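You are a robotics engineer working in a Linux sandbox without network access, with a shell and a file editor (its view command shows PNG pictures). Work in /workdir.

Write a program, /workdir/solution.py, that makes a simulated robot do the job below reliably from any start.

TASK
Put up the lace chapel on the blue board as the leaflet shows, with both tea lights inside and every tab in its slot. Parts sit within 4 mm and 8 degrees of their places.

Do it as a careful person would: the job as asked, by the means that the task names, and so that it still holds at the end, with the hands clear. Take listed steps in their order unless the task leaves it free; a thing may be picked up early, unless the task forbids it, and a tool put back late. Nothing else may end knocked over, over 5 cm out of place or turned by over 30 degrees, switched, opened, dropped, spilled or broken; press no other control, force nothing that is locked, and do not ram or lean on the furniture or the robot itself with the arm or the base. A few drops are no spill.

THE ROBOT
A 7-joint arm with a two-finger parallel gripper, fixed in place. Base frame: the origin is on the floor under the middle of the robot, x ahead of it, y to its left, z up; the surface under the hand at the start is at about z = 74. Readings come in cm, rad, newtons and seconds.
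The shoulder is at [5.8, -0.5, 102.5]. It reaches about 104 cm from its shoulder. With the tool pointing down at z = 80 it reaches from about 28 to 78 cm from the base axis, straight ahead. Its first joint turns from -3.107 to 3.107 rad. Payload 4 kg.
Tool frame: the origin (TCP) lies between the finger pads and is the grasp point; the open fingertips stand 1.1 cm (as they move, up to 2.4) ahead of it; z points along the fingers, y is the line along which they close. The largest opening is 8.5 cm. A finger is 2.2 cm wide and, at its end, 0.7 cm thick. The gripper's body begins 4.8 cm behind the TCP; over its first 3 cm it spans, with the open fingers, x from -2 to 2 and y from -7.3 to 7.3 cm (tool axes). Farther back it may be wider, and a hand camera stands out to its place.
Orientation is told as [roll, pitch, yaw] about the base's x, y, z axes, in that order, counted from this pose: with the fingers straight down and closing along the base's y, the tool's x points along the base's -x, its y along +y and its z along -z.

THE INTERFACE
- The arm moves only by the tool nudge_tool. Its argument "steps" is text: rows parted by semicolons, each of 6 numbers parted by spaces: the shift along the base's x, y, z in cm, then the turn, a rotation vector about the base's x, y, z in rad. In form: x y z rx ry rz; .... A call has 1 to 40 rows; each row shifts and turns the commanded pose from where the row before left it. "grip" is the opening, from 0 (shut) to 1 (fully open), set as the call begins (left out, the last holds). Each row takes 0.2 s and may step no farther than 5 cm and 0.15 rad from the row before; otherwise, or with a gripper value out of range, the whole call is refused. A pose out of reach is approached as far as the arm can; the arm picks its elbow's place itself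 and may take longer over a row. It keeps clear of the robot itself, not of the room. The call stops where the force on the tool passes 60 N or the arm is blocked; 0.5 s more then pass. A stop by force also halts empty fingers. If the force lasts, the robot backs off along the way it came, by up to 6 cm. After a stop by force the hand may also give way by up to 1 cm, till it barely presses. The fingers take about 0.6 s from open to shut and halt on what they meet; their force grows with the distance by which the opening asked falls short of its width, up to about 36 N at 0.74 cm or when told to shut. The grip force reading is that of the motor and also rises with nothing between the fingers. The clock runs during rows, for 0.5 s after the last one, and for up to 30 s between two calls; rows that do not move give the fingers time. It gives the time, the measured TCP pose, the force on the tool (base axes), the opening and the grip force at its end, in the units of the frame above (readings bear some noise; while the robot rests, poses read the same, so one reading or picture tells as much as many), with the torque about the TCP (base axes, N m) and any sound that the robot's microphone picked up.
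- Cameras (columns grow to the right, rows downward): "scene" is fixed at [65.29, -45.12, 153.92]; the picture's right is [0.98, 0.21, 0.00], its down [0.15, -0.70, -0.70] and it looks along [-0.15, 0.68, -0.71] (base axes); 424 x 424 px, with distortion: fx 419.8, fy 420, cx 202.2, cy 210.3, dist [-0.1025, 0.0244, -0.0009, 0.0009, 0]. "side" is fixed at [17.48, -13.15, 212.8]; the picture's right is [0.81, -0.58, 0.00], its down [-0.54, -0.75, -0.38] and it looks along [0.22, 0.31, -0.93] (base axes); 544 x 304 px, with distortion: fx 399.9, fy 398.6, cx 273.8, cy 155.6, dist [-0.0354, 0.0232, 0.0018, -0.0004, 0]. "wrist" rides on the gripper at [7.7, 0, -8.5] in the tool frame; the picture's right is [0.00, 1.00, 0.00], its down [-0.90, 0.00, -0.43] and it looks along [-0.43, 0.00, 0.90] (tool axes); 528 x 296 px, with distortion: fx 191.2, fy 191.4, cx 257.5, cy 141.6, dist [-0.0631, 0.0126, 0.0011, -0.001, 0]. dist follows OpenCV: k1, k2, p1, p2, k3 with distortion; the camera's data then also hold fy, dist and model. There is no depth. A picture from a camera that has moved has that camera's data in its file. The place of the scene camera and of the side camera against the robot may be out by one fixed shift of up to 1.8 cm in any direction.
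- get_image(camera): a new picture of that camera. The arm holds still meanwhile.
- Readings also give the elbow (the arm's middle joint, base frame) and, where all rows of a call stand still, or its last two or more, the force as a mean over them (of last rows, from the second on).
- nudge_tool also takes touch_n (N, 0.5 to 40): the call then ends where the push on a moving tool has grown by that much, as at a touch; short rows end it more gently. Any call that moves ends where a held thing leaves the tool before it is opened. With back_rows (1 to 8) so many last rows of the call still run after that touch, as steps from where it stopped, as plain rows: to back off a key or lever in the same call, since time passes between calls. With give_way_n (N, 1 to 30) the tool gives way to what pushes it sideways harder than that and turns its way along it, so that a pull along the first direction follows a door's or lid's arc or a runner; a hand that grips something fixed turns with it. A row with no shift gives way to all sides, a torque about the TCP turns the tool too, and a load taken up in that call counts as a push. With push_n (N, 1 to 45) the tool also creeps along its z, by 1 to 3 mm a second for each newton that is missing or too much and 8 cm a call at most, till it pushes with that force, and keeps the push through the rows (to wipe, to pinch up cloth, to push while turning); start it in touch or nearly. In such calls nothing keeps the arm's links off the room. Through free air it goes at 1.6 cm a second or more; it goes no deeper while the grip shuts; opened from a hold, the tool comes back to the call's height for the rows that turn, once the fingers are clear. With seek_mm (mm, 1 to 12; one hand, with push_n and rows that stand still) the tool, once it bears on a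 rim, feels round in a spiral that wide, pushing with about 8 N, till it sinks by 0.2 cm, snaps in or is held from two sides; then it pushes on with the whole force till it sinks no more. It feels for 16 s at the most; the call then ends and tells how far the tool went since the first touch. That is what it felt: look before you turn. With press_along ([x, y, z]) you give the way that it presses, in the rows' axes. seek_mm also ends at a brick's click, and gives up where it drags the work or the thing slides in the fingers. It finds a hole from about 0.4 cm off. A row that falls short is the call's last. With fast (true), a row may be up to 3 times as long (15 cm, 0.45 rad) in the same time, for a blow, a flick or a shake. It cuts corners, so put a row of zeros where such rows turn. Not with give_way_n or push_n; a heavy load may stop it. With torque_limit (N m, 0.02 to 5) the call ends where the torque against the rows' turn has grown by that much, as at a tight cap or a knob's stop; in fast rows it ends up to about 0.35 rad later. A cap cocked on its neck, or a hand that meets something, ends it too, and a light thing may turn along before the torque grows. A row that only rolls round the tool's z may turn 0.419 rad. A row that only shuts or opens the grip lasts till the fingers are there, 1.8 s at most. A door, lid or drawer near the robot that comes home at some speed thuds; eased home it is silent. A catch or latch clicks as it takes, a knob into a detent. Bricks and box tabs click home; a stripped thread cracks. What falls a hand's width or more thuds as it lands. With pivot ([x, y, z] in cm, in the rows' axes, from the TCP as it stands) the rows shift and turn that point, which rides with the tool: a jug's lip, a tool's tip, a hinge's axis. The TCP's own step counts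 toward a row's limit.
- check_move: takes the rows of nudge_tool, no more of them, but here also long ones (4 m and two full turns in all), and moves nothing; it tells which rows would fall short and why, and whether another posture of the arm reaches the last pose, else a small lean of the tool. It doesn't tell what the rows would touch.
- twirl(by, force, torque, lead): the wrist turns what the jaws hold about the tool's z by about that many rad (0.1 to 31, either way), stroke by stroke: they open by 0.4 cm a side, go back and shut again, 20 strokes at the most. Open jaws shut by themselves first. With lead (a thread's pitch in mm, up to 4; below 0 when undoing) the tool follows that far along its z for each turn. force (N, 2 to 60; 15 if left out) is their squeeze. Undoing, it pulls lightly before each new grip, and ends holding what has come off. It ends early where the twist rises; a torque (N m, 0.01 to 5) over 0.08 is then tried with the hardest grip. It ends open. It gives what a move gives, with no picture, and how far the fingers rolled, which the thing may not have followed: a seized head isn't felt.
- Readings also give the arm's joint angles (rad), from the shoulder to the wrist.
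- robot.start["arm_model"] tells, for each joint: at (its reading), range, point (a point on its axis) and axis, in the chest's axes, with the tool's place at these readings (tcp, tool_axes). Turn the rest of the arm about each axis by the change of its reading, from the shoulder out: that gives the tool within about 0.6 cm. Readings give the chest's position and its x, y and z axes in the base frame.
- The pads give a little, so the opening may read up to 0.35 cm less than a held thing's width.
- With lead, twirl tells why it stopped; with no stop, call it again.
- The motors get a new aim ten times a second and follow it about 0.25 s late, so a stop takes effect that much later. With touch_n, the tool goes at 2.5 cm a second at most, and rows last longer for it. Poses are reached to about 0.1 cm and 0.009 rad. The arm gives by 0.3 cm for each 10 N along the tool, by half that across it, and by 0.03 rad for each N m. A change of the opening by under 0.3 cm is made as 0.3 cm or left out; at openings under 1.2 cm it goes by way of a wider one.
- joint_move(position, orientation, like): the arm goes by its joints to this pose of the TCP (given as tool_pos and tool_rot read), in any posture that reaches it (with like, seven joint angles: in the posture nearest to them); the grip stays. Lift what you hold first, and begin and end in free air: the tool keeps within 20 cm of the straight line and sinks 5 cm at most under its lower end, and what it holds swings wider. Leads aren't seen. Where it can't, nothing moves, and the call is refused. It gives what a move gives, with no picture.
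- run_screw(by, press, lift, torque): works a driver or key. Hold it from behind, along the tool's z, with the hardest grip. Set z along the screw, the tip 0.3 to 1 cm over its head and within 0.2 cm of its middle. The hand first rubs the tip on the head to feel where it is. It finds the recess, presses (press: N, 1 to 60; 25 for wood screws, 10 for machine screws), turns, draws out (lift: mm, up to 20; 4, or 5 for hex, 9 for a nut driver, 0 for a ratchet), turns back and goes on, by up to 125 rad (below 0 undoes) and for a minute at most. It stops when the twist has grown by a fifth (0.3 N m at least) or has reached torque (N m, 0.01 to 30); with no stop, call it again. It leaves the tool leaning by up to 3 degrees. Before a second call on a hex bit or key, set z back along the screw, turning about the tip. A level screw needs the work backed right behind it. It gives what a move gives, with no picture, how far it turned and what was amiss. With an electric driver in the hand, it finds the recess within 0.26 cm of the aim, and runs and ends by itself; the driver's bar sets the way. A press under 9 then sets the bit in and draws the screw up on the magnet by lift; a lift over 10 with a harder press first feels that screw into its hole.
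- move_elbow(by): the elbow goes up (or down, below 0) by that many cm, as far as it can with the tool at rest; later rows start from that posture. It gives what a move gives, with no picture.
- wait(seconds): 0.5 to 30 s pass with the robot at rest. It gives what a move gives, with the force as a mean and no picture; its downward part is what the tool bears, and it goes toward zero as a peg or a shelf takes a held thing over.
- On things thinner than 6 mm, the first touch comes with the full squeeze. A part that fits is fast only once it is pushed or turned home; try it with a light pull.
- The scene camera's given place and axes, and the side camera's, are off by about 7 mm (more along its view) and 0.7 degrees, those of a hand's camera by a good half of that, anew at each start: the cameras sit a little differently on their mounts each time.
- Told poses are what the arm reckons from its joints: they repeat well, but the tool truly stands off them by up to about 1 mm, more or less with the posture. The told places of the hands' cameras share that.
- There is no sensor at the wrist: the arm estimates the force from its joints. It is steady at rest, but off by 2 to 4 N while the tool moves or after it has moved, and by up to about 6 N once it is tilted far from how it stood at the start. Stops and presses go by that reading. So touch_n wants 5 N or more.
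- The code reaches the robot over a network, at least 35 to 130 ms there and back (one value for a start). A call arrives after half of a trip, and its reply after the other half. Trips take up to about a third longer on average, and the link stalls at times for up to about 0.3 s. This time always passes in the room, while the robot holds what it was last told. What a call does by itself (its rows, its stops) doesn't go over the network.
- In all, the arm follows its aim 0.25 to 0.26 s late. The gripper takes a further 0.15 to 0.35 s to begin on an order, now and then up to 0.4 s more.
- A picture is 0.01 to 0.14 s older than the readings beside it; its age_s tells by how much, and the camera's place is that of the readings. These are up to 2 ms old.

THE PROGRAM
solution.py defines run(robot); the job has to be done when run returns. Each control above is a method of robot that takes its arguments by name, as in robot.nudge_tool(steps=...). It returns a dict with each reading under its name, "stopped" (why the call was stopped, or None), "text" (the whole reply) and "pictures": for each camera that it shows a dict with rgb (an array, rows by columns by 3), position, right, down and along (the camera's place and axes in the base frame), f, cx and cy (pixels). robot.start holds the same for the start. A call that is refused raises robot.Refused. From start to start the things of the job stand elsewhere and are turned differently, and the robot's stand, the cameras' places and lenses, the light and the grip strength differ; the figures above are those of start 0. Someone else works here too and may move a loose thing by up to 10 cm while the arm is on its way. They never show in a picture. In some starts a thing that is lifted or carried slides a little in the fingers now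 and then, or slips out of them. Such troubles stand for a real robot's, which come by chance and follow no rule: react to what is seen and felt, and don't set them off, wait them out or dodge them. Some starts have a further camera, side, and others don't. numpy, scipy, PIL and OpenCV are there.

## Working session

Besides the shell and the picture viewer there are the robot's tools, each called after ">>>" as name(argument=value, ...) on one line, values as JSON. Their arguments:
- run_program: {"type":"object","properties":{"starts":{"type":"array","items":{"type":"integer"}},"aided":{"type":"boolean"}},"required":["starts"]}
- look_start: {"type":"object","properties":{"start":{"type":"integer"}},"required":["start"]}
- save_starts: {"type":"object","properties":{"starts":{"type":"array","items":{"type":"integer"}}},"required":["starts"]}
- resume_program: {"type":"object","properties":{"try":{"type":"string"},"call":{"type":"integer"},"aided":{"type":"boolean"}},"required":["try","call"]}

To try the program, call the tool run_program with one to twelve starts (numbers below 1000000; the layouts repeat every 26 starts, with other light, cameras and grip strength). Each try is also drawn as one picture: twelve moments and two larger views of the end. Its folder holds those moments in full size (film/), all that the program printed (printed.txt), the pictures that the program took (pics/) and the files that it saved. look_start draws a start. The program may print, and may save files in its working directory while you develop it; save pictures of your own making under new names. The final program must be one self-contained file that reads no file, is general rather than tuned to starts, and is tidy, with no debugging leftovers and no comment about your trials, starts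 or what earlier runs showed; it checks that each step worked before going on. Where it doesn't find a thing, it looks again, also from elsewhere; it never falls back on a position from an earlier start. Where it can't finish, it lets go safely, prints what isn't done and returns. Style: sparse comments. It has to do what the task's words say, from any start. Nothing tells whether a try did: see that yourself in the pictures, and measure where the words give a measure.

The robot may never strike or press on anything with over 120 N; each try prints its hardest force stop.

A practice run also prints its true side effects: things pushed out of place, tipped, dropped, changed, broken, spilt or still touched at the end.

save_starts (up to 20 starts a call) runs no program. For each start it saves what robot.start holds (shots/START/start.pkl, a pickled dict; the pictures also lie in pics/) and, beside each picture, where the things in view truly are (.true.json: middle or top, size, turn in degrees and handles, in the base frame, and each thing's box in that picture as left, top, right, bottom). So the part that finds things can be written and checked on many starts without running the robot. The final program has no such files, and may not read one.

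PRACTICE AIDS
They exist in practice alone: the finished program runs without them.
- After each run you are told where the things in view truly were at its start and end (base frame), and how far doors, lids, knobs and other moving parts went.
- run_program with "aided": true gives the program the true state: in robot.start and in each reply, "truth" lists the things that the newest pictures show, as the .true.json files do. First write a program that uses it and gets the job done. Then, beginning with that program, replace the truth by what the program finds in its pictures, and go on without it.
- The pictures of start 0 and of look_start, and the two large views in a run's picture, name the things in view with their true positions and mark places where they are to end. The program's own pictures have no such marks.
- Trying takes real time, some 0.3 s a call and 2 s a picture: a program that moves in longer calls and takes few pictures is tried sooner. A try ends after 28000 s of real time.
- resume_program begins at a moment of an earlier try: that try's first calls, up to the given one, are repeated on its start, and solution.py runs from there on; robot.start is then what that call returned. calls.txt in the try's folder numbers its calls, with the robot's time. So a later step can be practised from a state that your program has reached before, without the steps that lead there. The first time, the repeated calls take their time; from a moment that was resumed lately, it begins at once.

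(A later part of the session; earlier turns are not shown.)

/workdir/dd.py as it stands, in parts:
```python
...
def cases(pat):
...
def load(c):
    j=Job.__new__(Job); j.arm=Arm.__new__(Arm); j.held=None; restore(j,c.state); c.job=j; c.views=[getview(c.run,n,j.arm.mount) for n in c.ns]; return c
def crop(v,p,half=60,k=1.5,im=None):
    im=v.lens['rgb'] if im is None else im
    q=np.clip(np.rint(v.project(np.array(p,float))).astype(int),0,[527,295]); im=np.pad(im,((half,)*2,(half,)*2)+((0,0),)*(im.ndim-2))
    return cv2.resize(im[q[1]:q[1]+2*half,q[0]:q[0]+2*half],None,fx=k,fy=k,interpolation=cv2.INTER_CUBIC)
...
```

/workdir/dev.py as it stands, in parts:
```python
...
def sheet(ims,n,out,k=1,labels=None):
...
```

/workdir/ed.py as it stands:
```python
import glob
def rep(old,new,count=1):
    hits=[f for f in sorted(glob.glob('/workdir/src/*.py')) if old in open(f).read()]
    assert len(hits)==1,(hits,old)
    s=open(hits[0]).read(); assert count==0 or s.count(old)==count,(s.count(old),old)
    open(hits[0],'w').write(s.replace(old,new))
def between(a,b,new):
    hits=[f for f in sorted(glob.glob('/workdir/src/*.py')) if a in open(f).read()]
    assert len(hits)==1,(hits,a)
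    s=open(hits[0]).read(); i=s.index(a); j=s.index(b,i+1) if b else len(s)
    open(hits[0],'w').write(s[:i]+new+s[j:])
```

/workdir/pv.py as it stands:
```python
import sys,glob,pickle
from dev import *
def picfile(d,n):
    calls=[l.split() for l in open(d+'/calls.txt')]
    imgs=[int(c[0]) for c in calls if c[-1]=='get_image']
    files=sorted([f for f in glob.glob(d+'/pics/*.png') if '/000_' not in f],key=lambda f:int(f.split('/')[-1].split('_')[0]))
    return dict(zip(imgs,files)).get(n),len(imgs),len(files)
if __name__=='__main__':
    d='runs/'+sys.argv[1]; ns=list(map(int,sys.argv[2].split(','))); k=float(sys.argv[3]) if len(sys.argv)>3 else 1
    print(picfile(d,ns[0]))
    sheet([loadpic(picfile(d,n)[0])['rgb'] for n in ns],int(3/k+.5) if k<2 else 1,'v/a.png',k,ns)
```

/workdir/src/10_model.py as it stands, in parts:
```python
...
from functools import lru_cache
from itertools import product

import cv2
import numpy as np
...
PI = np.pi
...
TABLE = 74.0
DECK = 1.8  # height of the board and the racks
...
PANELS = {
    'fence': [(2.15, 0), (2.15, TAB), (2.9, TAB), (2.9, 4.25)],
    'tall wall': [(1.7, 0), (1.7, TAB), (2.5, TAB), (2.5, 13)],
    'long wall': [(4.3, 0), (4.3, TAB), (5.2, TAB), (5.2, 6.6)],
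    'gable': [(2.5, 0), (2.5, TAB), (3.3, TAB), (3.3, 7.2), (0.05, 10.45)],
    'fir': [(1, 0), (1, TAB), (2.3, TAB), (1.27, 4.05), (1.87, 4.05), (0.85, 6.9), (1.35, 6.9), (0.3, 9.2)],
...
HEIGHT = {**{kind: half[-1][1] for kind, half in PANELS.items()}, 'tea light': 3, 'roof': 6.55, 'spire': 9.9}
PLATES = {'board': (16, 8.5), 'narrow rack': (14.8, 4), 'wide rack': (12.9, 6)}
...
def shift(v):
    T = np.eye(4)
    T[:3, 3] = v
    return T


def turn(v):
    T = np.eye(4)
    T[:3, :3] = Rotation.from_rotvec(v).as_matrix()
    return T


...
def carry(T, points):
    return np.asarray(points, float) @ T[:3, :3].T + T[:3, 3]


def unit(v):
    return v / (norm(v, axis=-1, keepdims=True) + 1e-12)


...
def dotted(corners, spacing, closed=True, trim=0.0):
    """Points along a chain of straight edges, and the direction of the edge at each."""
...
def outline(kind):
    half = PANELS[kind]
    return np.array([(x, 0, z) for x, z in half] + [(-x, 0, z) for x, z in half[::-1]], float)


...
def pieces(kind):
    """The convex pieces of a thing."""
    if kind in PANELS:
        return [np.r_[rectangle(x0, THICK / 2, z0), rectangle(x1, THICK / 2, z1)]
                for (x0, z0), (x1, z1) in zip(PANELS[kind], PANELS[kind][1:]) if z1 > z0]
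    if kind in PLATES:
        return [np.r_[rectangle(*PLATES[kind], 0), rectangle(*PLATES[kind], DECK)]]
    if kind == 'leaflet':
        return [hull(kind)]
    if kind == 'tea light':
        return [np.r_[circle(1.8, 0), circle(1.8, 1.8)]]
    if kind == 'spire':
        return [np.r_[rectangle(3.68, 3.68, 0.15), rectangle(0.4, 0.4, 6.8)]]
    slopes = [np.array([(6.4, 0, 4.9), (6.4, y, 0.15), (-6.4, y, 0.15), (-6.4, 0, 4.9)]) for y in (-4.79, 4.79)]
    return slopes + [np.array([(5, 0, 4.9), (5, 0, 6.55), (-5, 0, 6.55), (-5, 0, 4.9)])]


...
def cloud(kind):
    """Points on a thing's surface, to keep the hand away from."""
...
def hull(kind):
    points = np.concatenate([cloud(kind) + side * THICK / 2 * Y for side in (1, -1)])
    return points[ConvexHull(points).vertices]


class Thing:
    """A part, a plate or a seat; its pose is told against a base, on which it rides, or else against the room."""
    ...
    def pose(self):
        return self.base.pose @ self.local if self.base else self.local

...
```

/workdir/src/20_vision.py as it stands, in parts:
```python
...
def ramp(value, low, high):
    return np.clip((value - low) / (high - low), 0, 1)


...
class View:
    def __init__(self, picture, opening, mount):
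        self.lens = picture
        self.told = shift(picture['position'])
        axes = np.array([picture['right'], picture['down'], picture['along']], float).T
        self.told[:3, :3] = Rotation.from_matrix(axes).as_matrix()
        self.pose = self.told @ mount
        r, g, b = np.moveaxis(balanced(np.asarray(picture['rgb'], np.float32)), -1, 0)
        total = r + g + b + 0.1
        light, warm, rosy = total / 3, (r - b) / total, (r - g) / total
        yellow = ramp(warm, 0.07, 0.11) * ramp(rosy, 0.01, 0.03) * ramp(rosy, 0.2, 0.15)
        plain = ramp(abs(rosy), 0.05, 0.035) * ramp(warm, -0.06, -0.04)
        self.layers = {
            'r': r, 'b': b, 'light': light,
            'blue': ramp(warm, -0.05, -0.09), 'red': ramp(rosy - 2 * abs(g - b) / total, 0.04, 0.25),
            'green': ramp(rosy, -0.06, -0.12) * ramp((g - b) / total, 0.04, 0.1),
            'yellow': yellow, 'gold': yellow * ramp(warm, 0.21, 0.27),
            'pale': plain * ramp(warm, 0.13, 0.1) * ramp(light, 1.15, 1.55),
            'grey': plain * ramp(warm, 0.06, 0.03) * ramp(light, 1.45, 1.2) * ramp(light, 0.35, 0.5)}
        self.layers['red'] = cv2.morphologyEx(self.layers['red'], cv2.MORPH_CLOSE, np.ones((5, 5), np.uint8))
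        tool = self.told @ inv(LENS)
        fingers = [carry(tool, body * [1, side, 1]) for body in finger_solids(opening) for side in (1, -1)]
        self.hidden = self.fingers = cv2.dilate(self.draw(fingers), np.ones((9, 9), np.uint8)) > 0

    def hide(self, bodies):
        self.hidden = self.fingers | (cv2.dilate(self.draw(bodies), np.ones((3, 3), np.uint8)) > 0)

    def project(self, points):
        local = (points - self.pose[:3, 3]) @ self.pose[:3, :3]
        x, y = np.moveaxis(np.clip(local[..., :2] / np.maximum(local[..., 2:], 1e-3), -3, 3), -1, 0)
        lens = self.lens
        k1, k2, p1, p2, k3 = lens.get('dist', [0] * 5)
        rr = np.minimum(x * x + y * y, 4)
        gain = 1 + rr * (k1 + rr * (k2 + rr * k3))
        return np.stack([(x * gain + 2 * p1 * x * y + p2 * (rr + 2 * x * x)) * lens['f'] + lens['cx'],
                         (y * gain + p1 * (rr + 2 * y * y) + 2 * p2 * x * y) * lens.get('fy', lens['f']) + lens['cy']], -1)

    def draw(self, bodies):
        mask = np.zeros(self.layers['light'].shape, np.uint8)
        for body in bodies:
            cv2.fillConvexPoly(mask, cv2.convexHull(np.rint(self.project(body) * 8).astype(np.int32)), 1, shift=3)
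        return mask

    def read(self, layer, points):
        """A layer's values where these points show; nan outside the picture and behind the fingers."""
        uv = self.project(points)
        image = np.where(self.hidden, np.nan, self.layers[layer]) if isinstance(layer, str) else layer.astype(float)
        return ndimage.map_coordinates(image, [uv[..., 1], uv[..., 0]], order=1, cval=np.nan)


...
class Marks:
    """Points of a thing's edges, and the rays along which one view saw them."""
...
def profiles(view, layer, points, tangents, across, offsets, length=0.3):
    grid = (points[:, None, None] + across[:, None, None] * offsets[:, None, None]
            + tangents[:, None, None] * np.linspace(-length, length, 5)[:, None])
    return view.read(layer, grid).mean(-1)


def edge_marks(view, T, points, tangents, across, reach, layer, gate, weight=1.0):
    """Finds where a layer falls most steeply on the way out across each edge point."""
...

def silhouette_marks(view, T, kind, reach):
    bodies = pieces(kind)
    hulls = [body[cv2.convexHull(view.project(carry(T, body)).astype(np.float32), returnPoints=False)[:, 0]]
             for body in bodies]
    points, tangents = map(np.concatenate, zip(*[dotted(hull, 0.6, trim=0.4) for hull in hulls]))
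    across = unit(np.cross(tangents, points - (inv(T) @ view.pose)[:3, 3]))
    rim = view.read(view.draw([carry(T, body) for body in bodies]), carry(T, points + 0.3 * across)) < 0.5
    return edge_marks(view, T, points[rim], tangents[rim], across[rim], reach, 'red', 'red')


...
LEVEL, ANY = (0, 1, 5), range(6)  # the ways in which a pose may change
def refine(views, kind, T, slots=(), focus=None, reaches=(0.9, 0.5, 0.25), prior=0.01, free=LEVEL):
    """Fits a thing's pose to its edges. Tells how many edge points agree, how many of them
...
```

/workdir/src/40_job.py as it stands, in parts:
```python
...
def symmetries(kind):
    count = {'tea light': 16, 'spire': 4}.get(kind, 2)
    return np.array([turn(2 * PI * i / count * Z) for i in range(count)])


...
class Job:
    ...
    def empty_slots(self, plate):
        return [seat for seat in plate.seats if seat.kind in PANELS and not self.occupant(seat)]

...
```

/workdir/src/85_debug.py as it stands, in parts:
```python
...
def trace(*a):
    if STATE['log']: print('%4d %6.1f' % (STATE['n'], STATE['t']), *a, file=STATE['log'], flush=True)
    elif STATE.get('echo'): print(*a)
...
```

View /workdir/v/a.png

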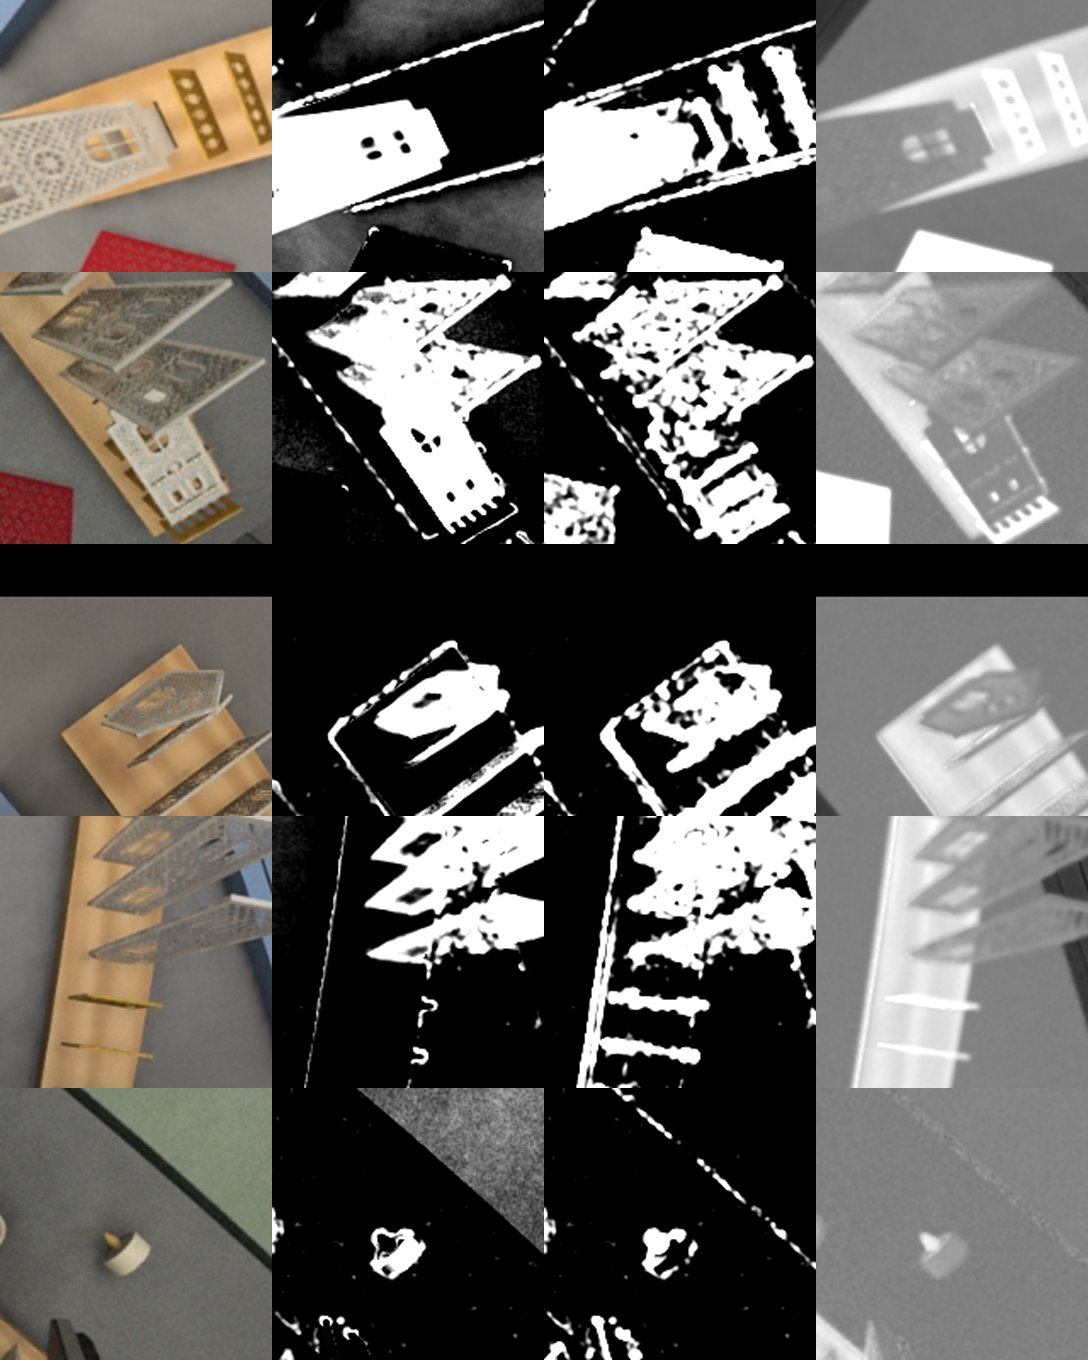

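```bash
cd /workdir && cat > src/25_fallen.py <<'E'


# ---------------------------------------------------------------- finding a part in any attitude

COLOUR = {'fence': 'gold', 'fir': 'green', 'roof': 'red', 'spire': 'red'}


def grown(mask, size=3):
    return cv2.dilate(mask, np.ones((size, size), np.uint8))


def evidence(view, kind, things):
    """Above 0 where a pixel looks like a part of this kind that is not among the things, below 0 where it is bare."""
    def cover(chosen):
        return grown(view.draw([body for thing in things if chosen(thing.kind) for body in thing.bodies]))

    colour, sure = COLOUR.get(kind), ~view.fingers
    covered = cover(lambda other: other not in PLATES)
    if colour:
        shown, explained = view.layers[colour], cover(lambda other: COLOUR.get(other) == colour or other == 'leaflet')
    else:
        light = cv2.GaussianBlur(view.layers['light'], (0, 0), 0.7)
        warm = cv2.GaussianBlur(view.layers['r'] - view.layers['b'], (0, 0), 0.7) / (3 * light + 0.1)
        rough = cv2.GaussianBlur(abs(light - cv2.medianBlur(light, 5)), (0, 0), 1.3) / np.sqrt(light + 0.1)
        lace = cv2.erode(ramp(rough / (np.median(rough[sure]) + 1e-4), 1.8, 3), np.ones((3, 3), np.uint8))
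        decks = 1 - grown(1 - view.draw([thing.bodies[0][4:] for thing in things if thing.kind in PLATES]))
        shown = (ramp(warm, 0.14, 0.1) * ramp(warm, -0.09, -0.05) * ramp(light, 0.45, 0.65)
                 * np.maximum.reduce([lace, ramp(light, 1.4, 1.7), decks]))
        sure, explained = sure & (cover(lambda other: other in PLATES) == decks), covered
    shown = cv2.morphologyEx(shown.astype(np.float32), cv2.MORPH_CLOSE, np.ones((5, 5), np.uint8))
    return cv2.GaussianBlur(sure * (shown * (1 - explained) - (1 - shown) * (1 - covered)), (0, 0), 0.8)


def rim_marks(view, T, kind, reach):
    """Finds the outermost clear change of colour across each point of a part's silhouette."""
    points, tangents, across = silhouette(view, T, kind)
    spots, along, across = carry(T, points), tangents @ T[:3, :3].T, across @ T[:3, :3].T
    offsets = np.arange(-reach - 0.12, reach + 0.13, 0.04)
    values = np.array([profiles(view, layer, spots, along, across, offsets, 0.25) for layer in 'rgb'])
    change = norm(ndimage.gaussian_filter1d(np.nan_to_num(values), 1.2, order=1, mode='nearest'), axis=0)
    peaks = (change == ndimage.maximum_filter1d(change, 5)) & (change > 0.006 + 0.4 * change.max(1, keepdims=True))
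    k = len(offsets) - 3 - peaks[:, -3:1:-1].argmax(1)
    return Marks(view, points, tangents, spots + across * offsets[k, None], np.isfinite(values).all((0, 2)),
                 peaks[:, 2:-2].any(1))


class Volume:
    """The views' evidence for a part, gathered on a grid of cells round a point."""

    def __init__(self, views, kind, things, centre, span):
        self.cell = max(0.25, span / 100)
        self.origin, self.middle = np.r_[centre[:2] - span, TABLE - 1], cloud(kind).mean(0)
        self.points = 0.96 * (cloud(kind) - self.middle)
        shape = (np.array([2 * span, 2 * span, 24]) / self.cell).astype(int)
        grid = self.origin + self.cell * np.moveaxis(np.indices(shape), 0, -1)
        self.values = np.mean([np.nan_to_num(view.read(evidence(view, kind, things), grid)) for view in views], 0)
        self.values[grid[..., 2] < TABLE - 0.2] = -2
        for thing in things:
            for body in thing.bodies:
                box = tuple(map(slice, self.index(body.min(0)), self.index(body.max(0)) + 1))
                planes = ConvexHull(body, qhull_options='QJ').equations
                depth = 0.2 if thing.kind in PLATES else -0.05
                self.values[box][(grid[box] @ planes[:, :3].T + planes[:, 3]).max(-1) < -depth] = -2

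    def index(self, points):
        return np.clip(np.rint((points - self.origin) / self.cell).astype(int), 0, np.array(self.values.shape) - 1)

    def score(self, turns, middles, stride=1):
        index = self.index(self.points[::stride] @ np.swapaxes(turns, -1, -2) + middles[..., None, :])
        return self.values[index[..., 0], index[..., 1], index[..., 2]].mean(-1)

    def guesses(self):
        """Poses that suit the evidence, best first, from random ones that are improved step by step."""
        random = np.random.default_rng(0)
        odds = np.maximum(ndimage.uniform_filter(np.maximum(self.values, 0) ** 3, 9), 1e-12).ravel()
        cells = np.unravel_index(random.choice(len(odds), 40000, p=odds / odds.sum()), self.values.shape)
        middles, turns = self.origin + self.cell * np.transpose(cells), Rotation.random(40000, random).as_matrix()
        stride = len(self.points) // 50 + 1
        for keep, rounds, size in ((3000, 30, 0.7), (600, 100, 0.4), (150, 200, 0.2)):
            scores = self.score(turns, middles, stride)
            best = np.argsort(-scores)[:keep]
            turns, middles, stride = turns[best], middles[best], stride if keep > 150 else 1
            scores = self.score(turns, middles, stride)
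            for _ in range(rounds):
                step = size * random.normal(size=(keep, 6)) * random.random((keep, 6)) ** 2
                tried = Rotation.from_rotvec(step[:, 3:] * 0.6).as_matrix() @ turns, middles + 2 * step[:, :3]
                new = self.score(*tried, stride)
                up = new > scores
                turns[up], middles[up], scores[up] = tried[0][up], tried[1][up], new[up]
        return [shift(middles[i]) @ turn(Rotation.from_matrix(turns[i]).as_rotvec()) @ shift(-self.middle)
                for i in np.argsort(-scores)]


def apart(kind, A, B):
    """How far a part's corners lie apart in two poses, whichever way round it is."""
    return min(norm(carry(A, hull(kind)) - carry(T, hull(kind)), axis=1).max() for T in B @ symmetries(kind))


def find_fallen(views, kind, things, centre, span=18, hints=()):
    """The likeliest pose of a part that is not among the things, and a score that is about 1 for a clear sighting."""
    volume, guesses = Volume(views, kind, things, centre, span), []
    for T in volume.guesses():
        if len(guesses) < 4 and all(apart(kind, T, other) > 1 for other in guesses):
            guesses.append(T)
    middle = shift(hull(kind).max(0) * Z / 2)
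    guesses += [guesses[0] @ middle @ turn(quarters * PI / 2 * Y) @ inv(middle) for quarters in (1, 2, 3)]
    for view in views:
        view.hide([body for thing in things if thing.kind not in PLATES for body in thing.bodies])
    found = []
    for T in [*guesses, *hints]:
        fit = refine(views, kind, T, reaches=(0.6, 0.4, 0.3, 0.2, 0.15), prior=0.3, free=ANY)
        cover = volume.score(fit.pose[:3, :3], carry(fit.pose, volume.middle))
        found.append((cover, fit))
    return found
E
python3 - <<'E'
from ed import *
between("def silhouette_marks(","    if kind == 'tea light':\n        outward",'''def silhouette(view, T, kind):
    """Points of a part's silhouette, with the direction along it and the way out at each."""
    bodies = pieces(kind)
    hulls = [body[cv2.convexHull(view.project(carry(T, body)).astype(np.float32), returnPoints=False)[:, 0]]
             for body in bodies]
    points, tangents = map(np.concatenate, zip(*[dotted(corners, 0.6, trim=0.3) for corners in hulls]))
    across = unit(np.cross(tangents, points - (inv(T) @ view.pose)[:3, 3]))
    rim = view.read(view.draw([carry(T, body) for body in bodies]), carry(T, points + 0.3 * across)) < 0.5
    return points[rim], tangents[rim], across[rim]


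def find_marks(view, kind, T, reach, slots=()):
    if kind in ('roof', 'spire'):
        return [edge_marks(view, T, *silhouette(view, T, kind), reach, 'red', 'red')]
    if kind in PANELS or kind == 'tea light' and T[2, 2] < 0.98:
        return [rim_marks(view, T, kind, reach)]
''')
rep("'r': r, 'b': b, 'light': light,","'r': r, 'g': g, 'b': b, 'light': light,")
E
cat >> dd.py <<'E'
def over(v,kind,T,half=65,k=2):
    im=cv2.resize(np.ascontiguousarray(v.lens['rgb']),None,fx=k,fy=k,interpolation=cv2.INTER_CUBIC)
    L=[v.project(carry(T,outline(kind)))] if kind in PANELS else [cv2.convexHull(v.project(carry(T,b)).astype(np.float32))[:,0] for b in pieces(kind)]+[v.project(carry(T,[[0,0,HEIGHT[kind]-1.2],[0,0,HEIGHT[kind]]]))]
    for l in L: cv2.polylines(im,[np.rint(((l+.5)*k-.5)*8).astype(np.int32)],True,(255,0,255),1,cv2.LINE_AA,3)
    q=np.clip(np.rint(v.project(carry(T,cloud(kind).mean(0)))*k).astype(int),0,[527*k,295*k]).astype(int); h=int(half*k); im=np.pad(im,((h,h),(h,h),(0,0)))
    return im[q[1]:q[1]+2*h,q[0]:q[0]+2*h]
def truthof(c,T):
    if c.kind not in PANELS: return ''
    calls=pickle.load(open(f'runs/{c.run}/calls.pkl','rb')); key=c.kind.split()[0]
    ts=[t for n,a,k,o in calls if n in c.ns for t in o.get('truth',[]) if key in t['name']]
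    if not ts: return ''
    p=carry(T,[0,0,HEIGHT[c.kind]/2]); t=min(ts,key=lambda t:norm(p-t['centre'])); z=carry(T,hull(c.kind))[:,2]
    return 'err %s tilt %.0f/%s z %s'%((p-t['centre']).round(2),np.degrees(np.arccos(T[2,2])),t['tilt'],(np.array([z.min(),z.max()])-t['foot_top_z']).round(2))
E
cat > t5.py <<'E'
from dd import *
C=cases(sys.argv[1]); ims=[];lab=[]
for i in eval(sys.argv[2]):
    c=load(C[i]); t0=time.time()
    f=find_fallen(c.views,c.kind,c.job.things,c.T[:3,3])
    cv,fit=max(f,key=lambda a:a[0]+a[1].share)
    print(i,c.kind,'%.0fs'%(time.time()-t0),truthof(c,fit.pose),' '.join('(%.2f %d %.2f d%.1f)'%(a,b.count,b.share,apart(c.kind,b.pose,fit.pose)) for a,b in f),flush=True)
    ims+=[over(c.views[k],c.kind,fit.pose,55,1.9) for k in (1,3,6)]; lab+=[i,'','']
sheet(ims,6,sys.argv[3] if len(sys.argv)>3 else 'v/a.png',1,lab)
E
rm -f v/a.png; python3 t5.py '017*' '[1,2,3,4,8,9,10,11,12,16]'
```

```text
1 gable 7s err [ 0.01  0.17 -0.2 ] tilt 24/24 z [-0.25 -0.17] (0.41 188 0.68 d0.0) (0.41 182 0.68 d0.1) (0.41 183 0.64 d0.3) (0.39 119 0.53 d1.5) (0.01 101 0.28 d7.9) (0.19 142 0.43 d11.4) (-0.01 88 0.28 d8.1)
2 tall wall 5s err [ 0.01  0.1  -0.28] tilt 18/18 z [-0.33 -0.22] (0.17 121 0.47 d0.3) (0.08 117 0.37 d13.0) (0.18 122 0.38 d0.3) (0.19 105 0.59 d0.0) (-0.36 41 0.15 d9.9) (0.05 117 0.37 d13.0) (-0.36 44 0.15 d10.4)
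3 fence 4s err [0.03 0.14 0.55] tilt 177/13 z [ 1.1 -0.1] (0.16 171 0.59 d6.1) (0.19 163 0.58 d5.9) (0.17 151 0.61 d6.6) (0.19 180 0.67 d0.0) (0.17 180 0.68 d0.1) (0.19 156 0.56 d5.9) (0.15 172 0.57 d4.4)
4 fir 4s err [ 0.09  0.09 -0.07] tilt 20/20 z [-0.15  0.  ] (-0.02 187 0.81 d0.0) (-0.12 113 0.57 d9.7) (-0.53 94 0.37 d6.9) (-0.11 124 0.60 d9.7) (-0.45 90 0.40 d7.9)
8 tea light 4s  (0.19 252 0.69 d0.0) (0.20 251 0.68 d4.2) (-0.07 91 0.20 d3.3) (-0.31 121 0.31 d4.7) (-0.25 126 0.37 d3.2)
9 gable 5s err [-0.    0.06  0.03] tilt 105/104 z [-0.03  0.24] (0.58 292 0.91 d0.0) (0.58 288 0.88 d0.1) (0.55 204 0.51 d0.8) (0.57 289 0.89 d0.0) (-0.21 105 0.25 d8.6) (0.40 165 0.22 d11.5) (-0.45 103 0.33 d7.9)
10 tall wall 5s err [-0.    0.02  0.04] tilt 90/90 z [0.01 0.08] (0.51 185 0.88 d0.0) (0.38 70 0.35 d4.1) (0.41 83 0.43 d3.8) (0.37 84 0.37 d3.5) (-0.48 70 0.34 d10.3) (0.41 163 0.71 d13.0) (-0.43 63 0.22 d10.0)
11 fence 4s err [0.06 0.06 0.05] tilt 122/122 z [ 0.01 -0.02] (0.33 231 0.82 d0.0) (0.49 119 0.37 d6.0) (0.50 124 0.40 d6.0) (0.24 194 0.68 d4.3) (0.49 128 0.42 d5.8) (0.29 189 0.66 d4.3) (0.47 130 0.41 d5.8)
12 fir 5s err [ 0.05  0.1  -0.02] tilt 23/23 z [-0.12 -0.03] (0.12 211 0.76 d0.0) (0.11 212 0.78 d0.0) (-0.04 84 0.29 d1.8) (0.00 90 0.27 d1.7) (-0.56 91 0.38 d6.6) (-0.12 125 0.67 d10.0) (-0.53 96 0.43 d7.2)
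16 gable 5s err [-0.   -0.03  0.01] tilt 26/26 z [-0.1  -0.03] (0.45 269 0.69 d0.1) (0.53 274 0.72 d0.0) (0.45 271 0.71 d0.2) (0.55 271 0.74 d0.0) (0.03 158 0.40 d8.2) (0.33 199 0.45 d11.6) (0.08 136 0.36 d8.3)
```

View /workdir/v/a.png

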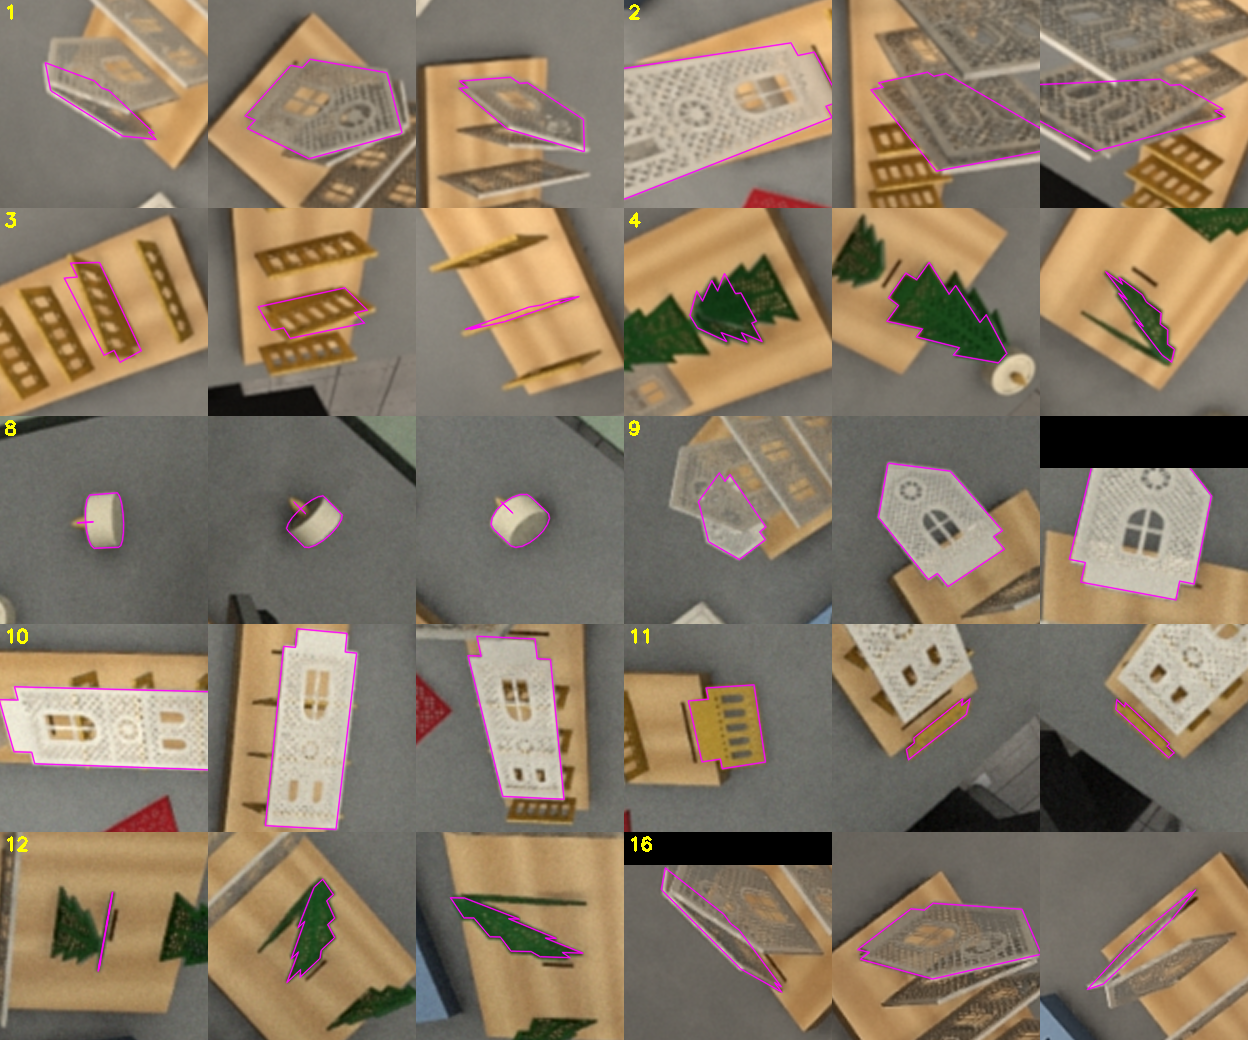

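```bash
cd /workdir && python3 - <<'E'
from ed import *
rep('''    def project(self, points):''','''    def sunk(self, points):
        """Which of the points lie behind one of the decks that have been marked in this view."""
        return (points[..., 2] < TABLE + DECK - 0.1) & (self.read(self.decks, points) > 0.5)

    def project(self, points):''')
rep('''np.ones((9, 9), np.uint8)) > 0
''','''np.ones((9, 9), np.uint8)) > 0
        self.decks = self.draw([])
''')
rep("decks = 1 - grown(1 - view.draw([thing.bodies[0][4:] for thing in things if thing.kind in PLATES]))","decks = 1 - grown(1 - view.decks)")
rep('''    return Marks(view, points, tangents, spots + across * offsets[k, None], np.isfinite(values).all((0, 2)),
                 peaks[:, 2:-2].any(1))''','''    visible = np.isfinite(values).all((0, 2)) & ~view.sunk(spots)
    return Marks(view, points, tangents, spots + across * offsets[k, None], visible, peaks[:, 2:-2].any(1))''')
between("        self.values = np.mean([np.nan_to_num(view.read(evidence","    def index(",'''        self.values = sum(np.nan_to_num(view.read(evidence(view, kind, things), grid)) * ~view.sunk(grid)
                          for view in views) / len(views)
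        self.values[grid[..., 2] < TABLE - 0.2] = -2

        def fill(body, margin, value):
            box = tuple(map(slice, self.index(body.min(0) - 1), self.index(body.max(0) + 1)))
            planes = ConvexHull(body, qhull_options='QJ').equations
            self.values[box][(grid[box] @ planes[:, :3].T + planes[:, 3]).max(-1) < margin] = value

        for thing in things:
            for body in thing.bodies:
                fill(body, *((-0.2, -2) if thing.kind in PLATES else (0.02, -0.6)))
        for slot in open_slots(things):
            fill(slot, 0.25, 0.1)

''')
rep('''def evidence(view''','''def open_slots(things):
    taken = [thing.base for thing in things]
    return [seat.bodies[0] for plate in things for seat in plate.seats if seat.kind in PANELS and seat not in taken]


def evidence(view''')
between("def find_fallen(",None,'''def find_fallen(views, kind, things, centre, span=18, hints=()):
    """A score, over 1 for a clear sighting, and the likeliest pose of a part that is not among the things."""
    for view in views:
        view.decks = view.draw([thing.bodies[0][4:] for thing in things if thing.kind in PLATES])
        view.hide([body for thing in things if thing.kind not in PLATES for body in thing.bodies]
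                  + [slot[4:] for slot in open_slots(things)])
    volume, guesses = Volume(views, kind, things, centre, span), []
    for T in volume.guesses():
        if len(guesses) < 5 and all(apart(kind, T, other) > 1 for other in guesses):
            guesses.append(T)

    def fitted(T):
        fit = refine(views, kind, T, reaches=(0.6, 0.4, 0.3, 0.2, 0.15), prior=0.3, free=ANY)
        score = fit.share * min(1, fit.count / 80) + volume.score(fit.pose[:3, :3], carry(fit.pose, volume.middle))
        if kind == 'tea light':
            score += np.mean([np.nan_to_num(view.read('yellow', carry(fit.pose, [2.4 * Z]))) for view in views]) - 0.3
        trace('   fit %.2f' % score, fit.count, round(fit.share, 2), fit.pose[:3, 3].round(1), fit.pose[:3, 2].round(2))
        return score, fit.pose

    best = max(map(fitted, [*guesses, *hints]), key=itemgetter(0))
    middle = shift(np.concatenate(pieces(kind)).max(0) * Z / 2)
    turned = [best[1] @ middle @ turn(quarters * PI / 2 * Y) @ inv(middle) for quarters in (1, 2, 3)]
    return max([best, *map(fitted, turned)], key=itemgetter(0))
''')
rep("from itertools import product\n","from itertools import product\nfrom operator import itemgetter\n")
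E
cat > t5.py <<'E'
from dd import *
import lib
C=cases(sys.argv[1]); ims=[];lab=[]; log=[]; lib.trace=lambda *a: log.append(a); prev={}
for i in eval(sys.argv[2]):
    c=load(C[i]); t0=time.time(); log.clear(); j=c.job; j.things+=prev.setdefault(c.run,[])
    for t in j.things:
        if t.kind in PLATES:
            for v in c.views: v.hide([b for o in j.things if o.kind in HEIGHT for b in o.bodies])
            t.local=refine(c.views,t.kind,t.pose,j.empty_slots(t),prior=.3).pose
    s,T=find_fallen(c.views,c.kind,j.things,c.T[:3,3])
    alt=max([float(l[0][7:]) for l in log if norm(l[4]-T[:3,2])>.4]+[0])
    prev[c.run].append(Thing(c.kind,T))
    neg=find_fallen(c.views,c.kind,j.things+prev[c.run][-1:],c.T[:3,3])[0]
    print(i,c.kind,'%.0fs %.2f alt %.2f neg %.2f'%(time.time()-t0,s,alt,neg),truthof(c,T) or (T[2,3].round(2),T[:3,2].round(2)),flush=True)
    if c.kind not in('roof','spire'): ims+=[over(c.views[k],c.kind,T,55,1.4) for k in (1,3)]; lab+=[i,'']
sheet(ims,8,sys.argv[3] if len(sys.argv)>3 else 'v/a.png',1,lab)
E
rm -f v/a.png v/b.png; export OMP_NUM_THREADS=1; python3 t5.py '017*' 'range(15)' > o1.txt 2>&1 & python3 t5.py '017*' 'range(15,31)' v/b.png > o2.txt 2>&1; wait; cat o1.txt o2.txt
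```

```text
0 tea light 19s 0.18 alt 0.17 neg -0.11 (np.float64(75.49), array([-0.89, -0.37, -0.27]))
1 gable 23s 1.20 alt 0.66 neg 0.95 err [-0.18  0.16  0.24] tilt 24/24 z [0.21 0.25]
2 tall wall 20s 1.13 alt 0.75 neg 0.30 err [-0.07  0.09 -0.04] tilt 17/18 z [-0.08  0.01]
3 fence 19s 0.58 alt 0.55 neg 0.12 err [-0.    0.27  0.02] tilt 147/13 z [-0.65  0.17]
4 fir 20s 0.89 alt 0.53 neg 0.00 err [ 0.09  0.08 -0.1 ] tilt 20/20 z [-0.19 -0.03]
5 roof 22s 1.68 alt 0.84 neg 0.04 (np.float64(74.02), array([ 0.  , -0.01,  1.  ]))
6 spire 19s 1.26 alt 0.35 neg 0.00 (np.float64(74.04), array([0.  , 0.01, 1.  ]))
7 long wall 20s 0.93 alt 0.91 neg 0.61 err [-0.07  1.62  2.03] tilt 78/7 z [0.42 4.  ]
8 tea light 16s 1.30 alt 0.54 neg -0.11 (np.float64(75.65), array([ 0.76,  0.65, -0.01]))
9 gable 16s 1.49 alt 0.62 neg 0.40 err [-0.    0.06  0.02] tilt 105/104 z [-0.03  0.23]
10 tall wall 15s 1.43 alt 1.22 neg 0.08 err [-0.    0.02  0.04] tilt 90/90 z [-0.01  0.08]
11 fence 17s 1.25 alt 1.01 neg 0.16 err [0.05 0.05 0.04] tilt 122/122 z [-0.01 -0.01]
12 fir 21s 1.12 alt 0.54 neg 0.05 err [ 0.04  0.1  -0.01] tilt 23/23 z [-0.11 -0.02]
13 roof 18s 1.77 alt 0.94 neg 0.00 (np.float64(74.01), array([ 0., -0.,  1.]))
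14 spire 18s 1.38 alt 0.32 neg 0.00 (np.float64(73.97), array([-0.  ,  0.01,  1.  ]))
15 tea light 19s 2.32 alt 1.27 neg 0.03 (np.float64(73.96), array([-0.01,  0.  ,  1.  ]))
16 gable 21s 1.39 alt 0.88 neg 0.11 err [ 0.01 -0.02 -0.02] tilt 26/26 z [-0.16 -0.06]
17 tall wall 21s 1.33 alt 1.00 neg 0.38 err [-0.03 -0.03  0.02] tilt 17/17 z [-0.03  0.07]
18 fence 20s 1.06 alt 0.79 neg 0.12 err [-0.06  0.02 -0.01] tilt 1/1 z [-0.07 -0.05]
19 fir 21s 1.08 alt 0.65 neg 0.02 err [ 0.   -0.06 -0.  ] tilt 0/0 z [-0.01 -0.  ]
20 roof 22s 1.75 alt 0.92 neg 0.00 (np.float64(74.01), array([-0.  , -0.01,  1.  ]))
21 spire 19s 1.37 alt 0.37 neg 0.00 (np.float64(74.0), array([-0.01, -0.02,  1.  ]))
22 long wall 18s 0.88 alt 0.79 neg 0.75 err [ 1.13 -1.49  1.45] tilt 89/0 z [-0.48  3.39]
23 tea light 14s 2.03 alt 0.91 neg 0.15 (np.float64(73.97), array([ 0.02, -0.02,  1.  ]))
24 gable 20s 1.61 alt 0.72 neg 0.40 err [ 0.06 -0.05  0.05] tilt 102/101 z [0.01 0.23]
25 tall wall 21s 1.43 alt 1.24 neg 0.44 err [ 0.   -0.01 -0.01] tilt 0/0 z [-0.01  0.09]
26 fence 17s 0.91 alt 0.73 neg 0.10 err [0.31 0.26 0.76] tilt 43/65 z [-0.26  1.81]
27 fir 18s 1.49 alt 0.85 neg 0.02 err [0.02 0.01 0.04] tilt 90/90 z [-0.02  0.12]
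28 roof 23s 1.72 alt 0.83 neg 0.03 (np.float64(74.01), array([-0., -0.,  1.]))
29 spire 18s 1.41 alt 0.41 neg 0.00 (np.float64(73.98), array([0.01, 0.  , 1.  ]))
30 long wall 21s 0.99 alt 0.92 neg 0.81 err [0.21 1.9  1.56] tilt 90/1 z [-0.35  3.49]
```

View /workdir/v/b.png

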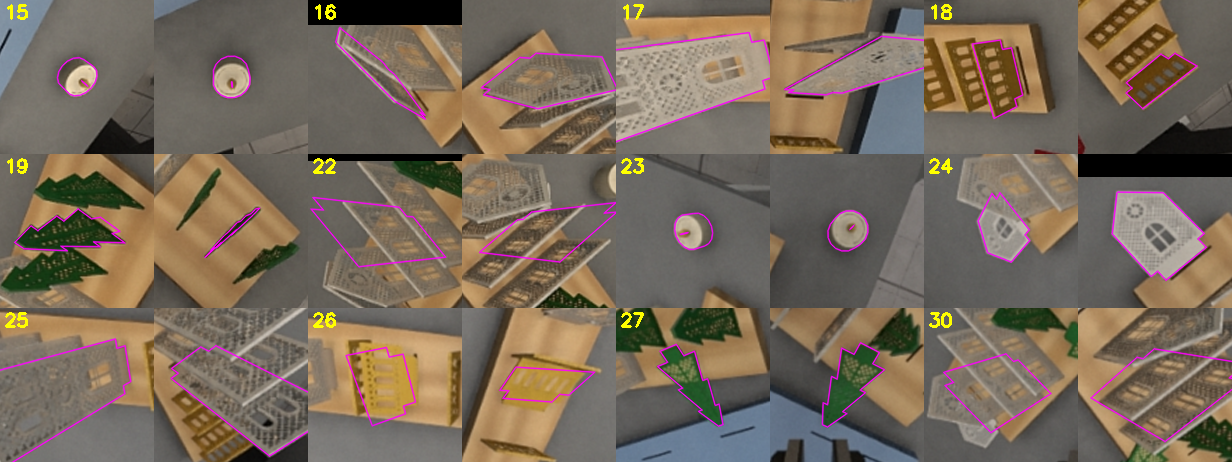

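```bash
cd /workdir && rm -f v/a.png; cat > t6.py <<'E'
from dd import *
C=cases(sys.argv[1]); ims=[]
for i in eval(sys.argv[2]):
    c=load(C[i]); th=c.job.things; p=np.r_[c.T[:2,3],77]
    for v in c.views: v.decks=v.draw([t.bodies[0][4:] for t in th if t.kind in PLATES])
    ims+=[crop(v,p,60,1.25) for v in c.views]+[crop(v,p,60,1.25,evidence(v,c.kind,th)*127+128) for v in c.views]
sheet(ims,8,'v/a.png')
E
python3 t6.py '017*' '[0,1,26,30]'
```

```text
(no output)
```

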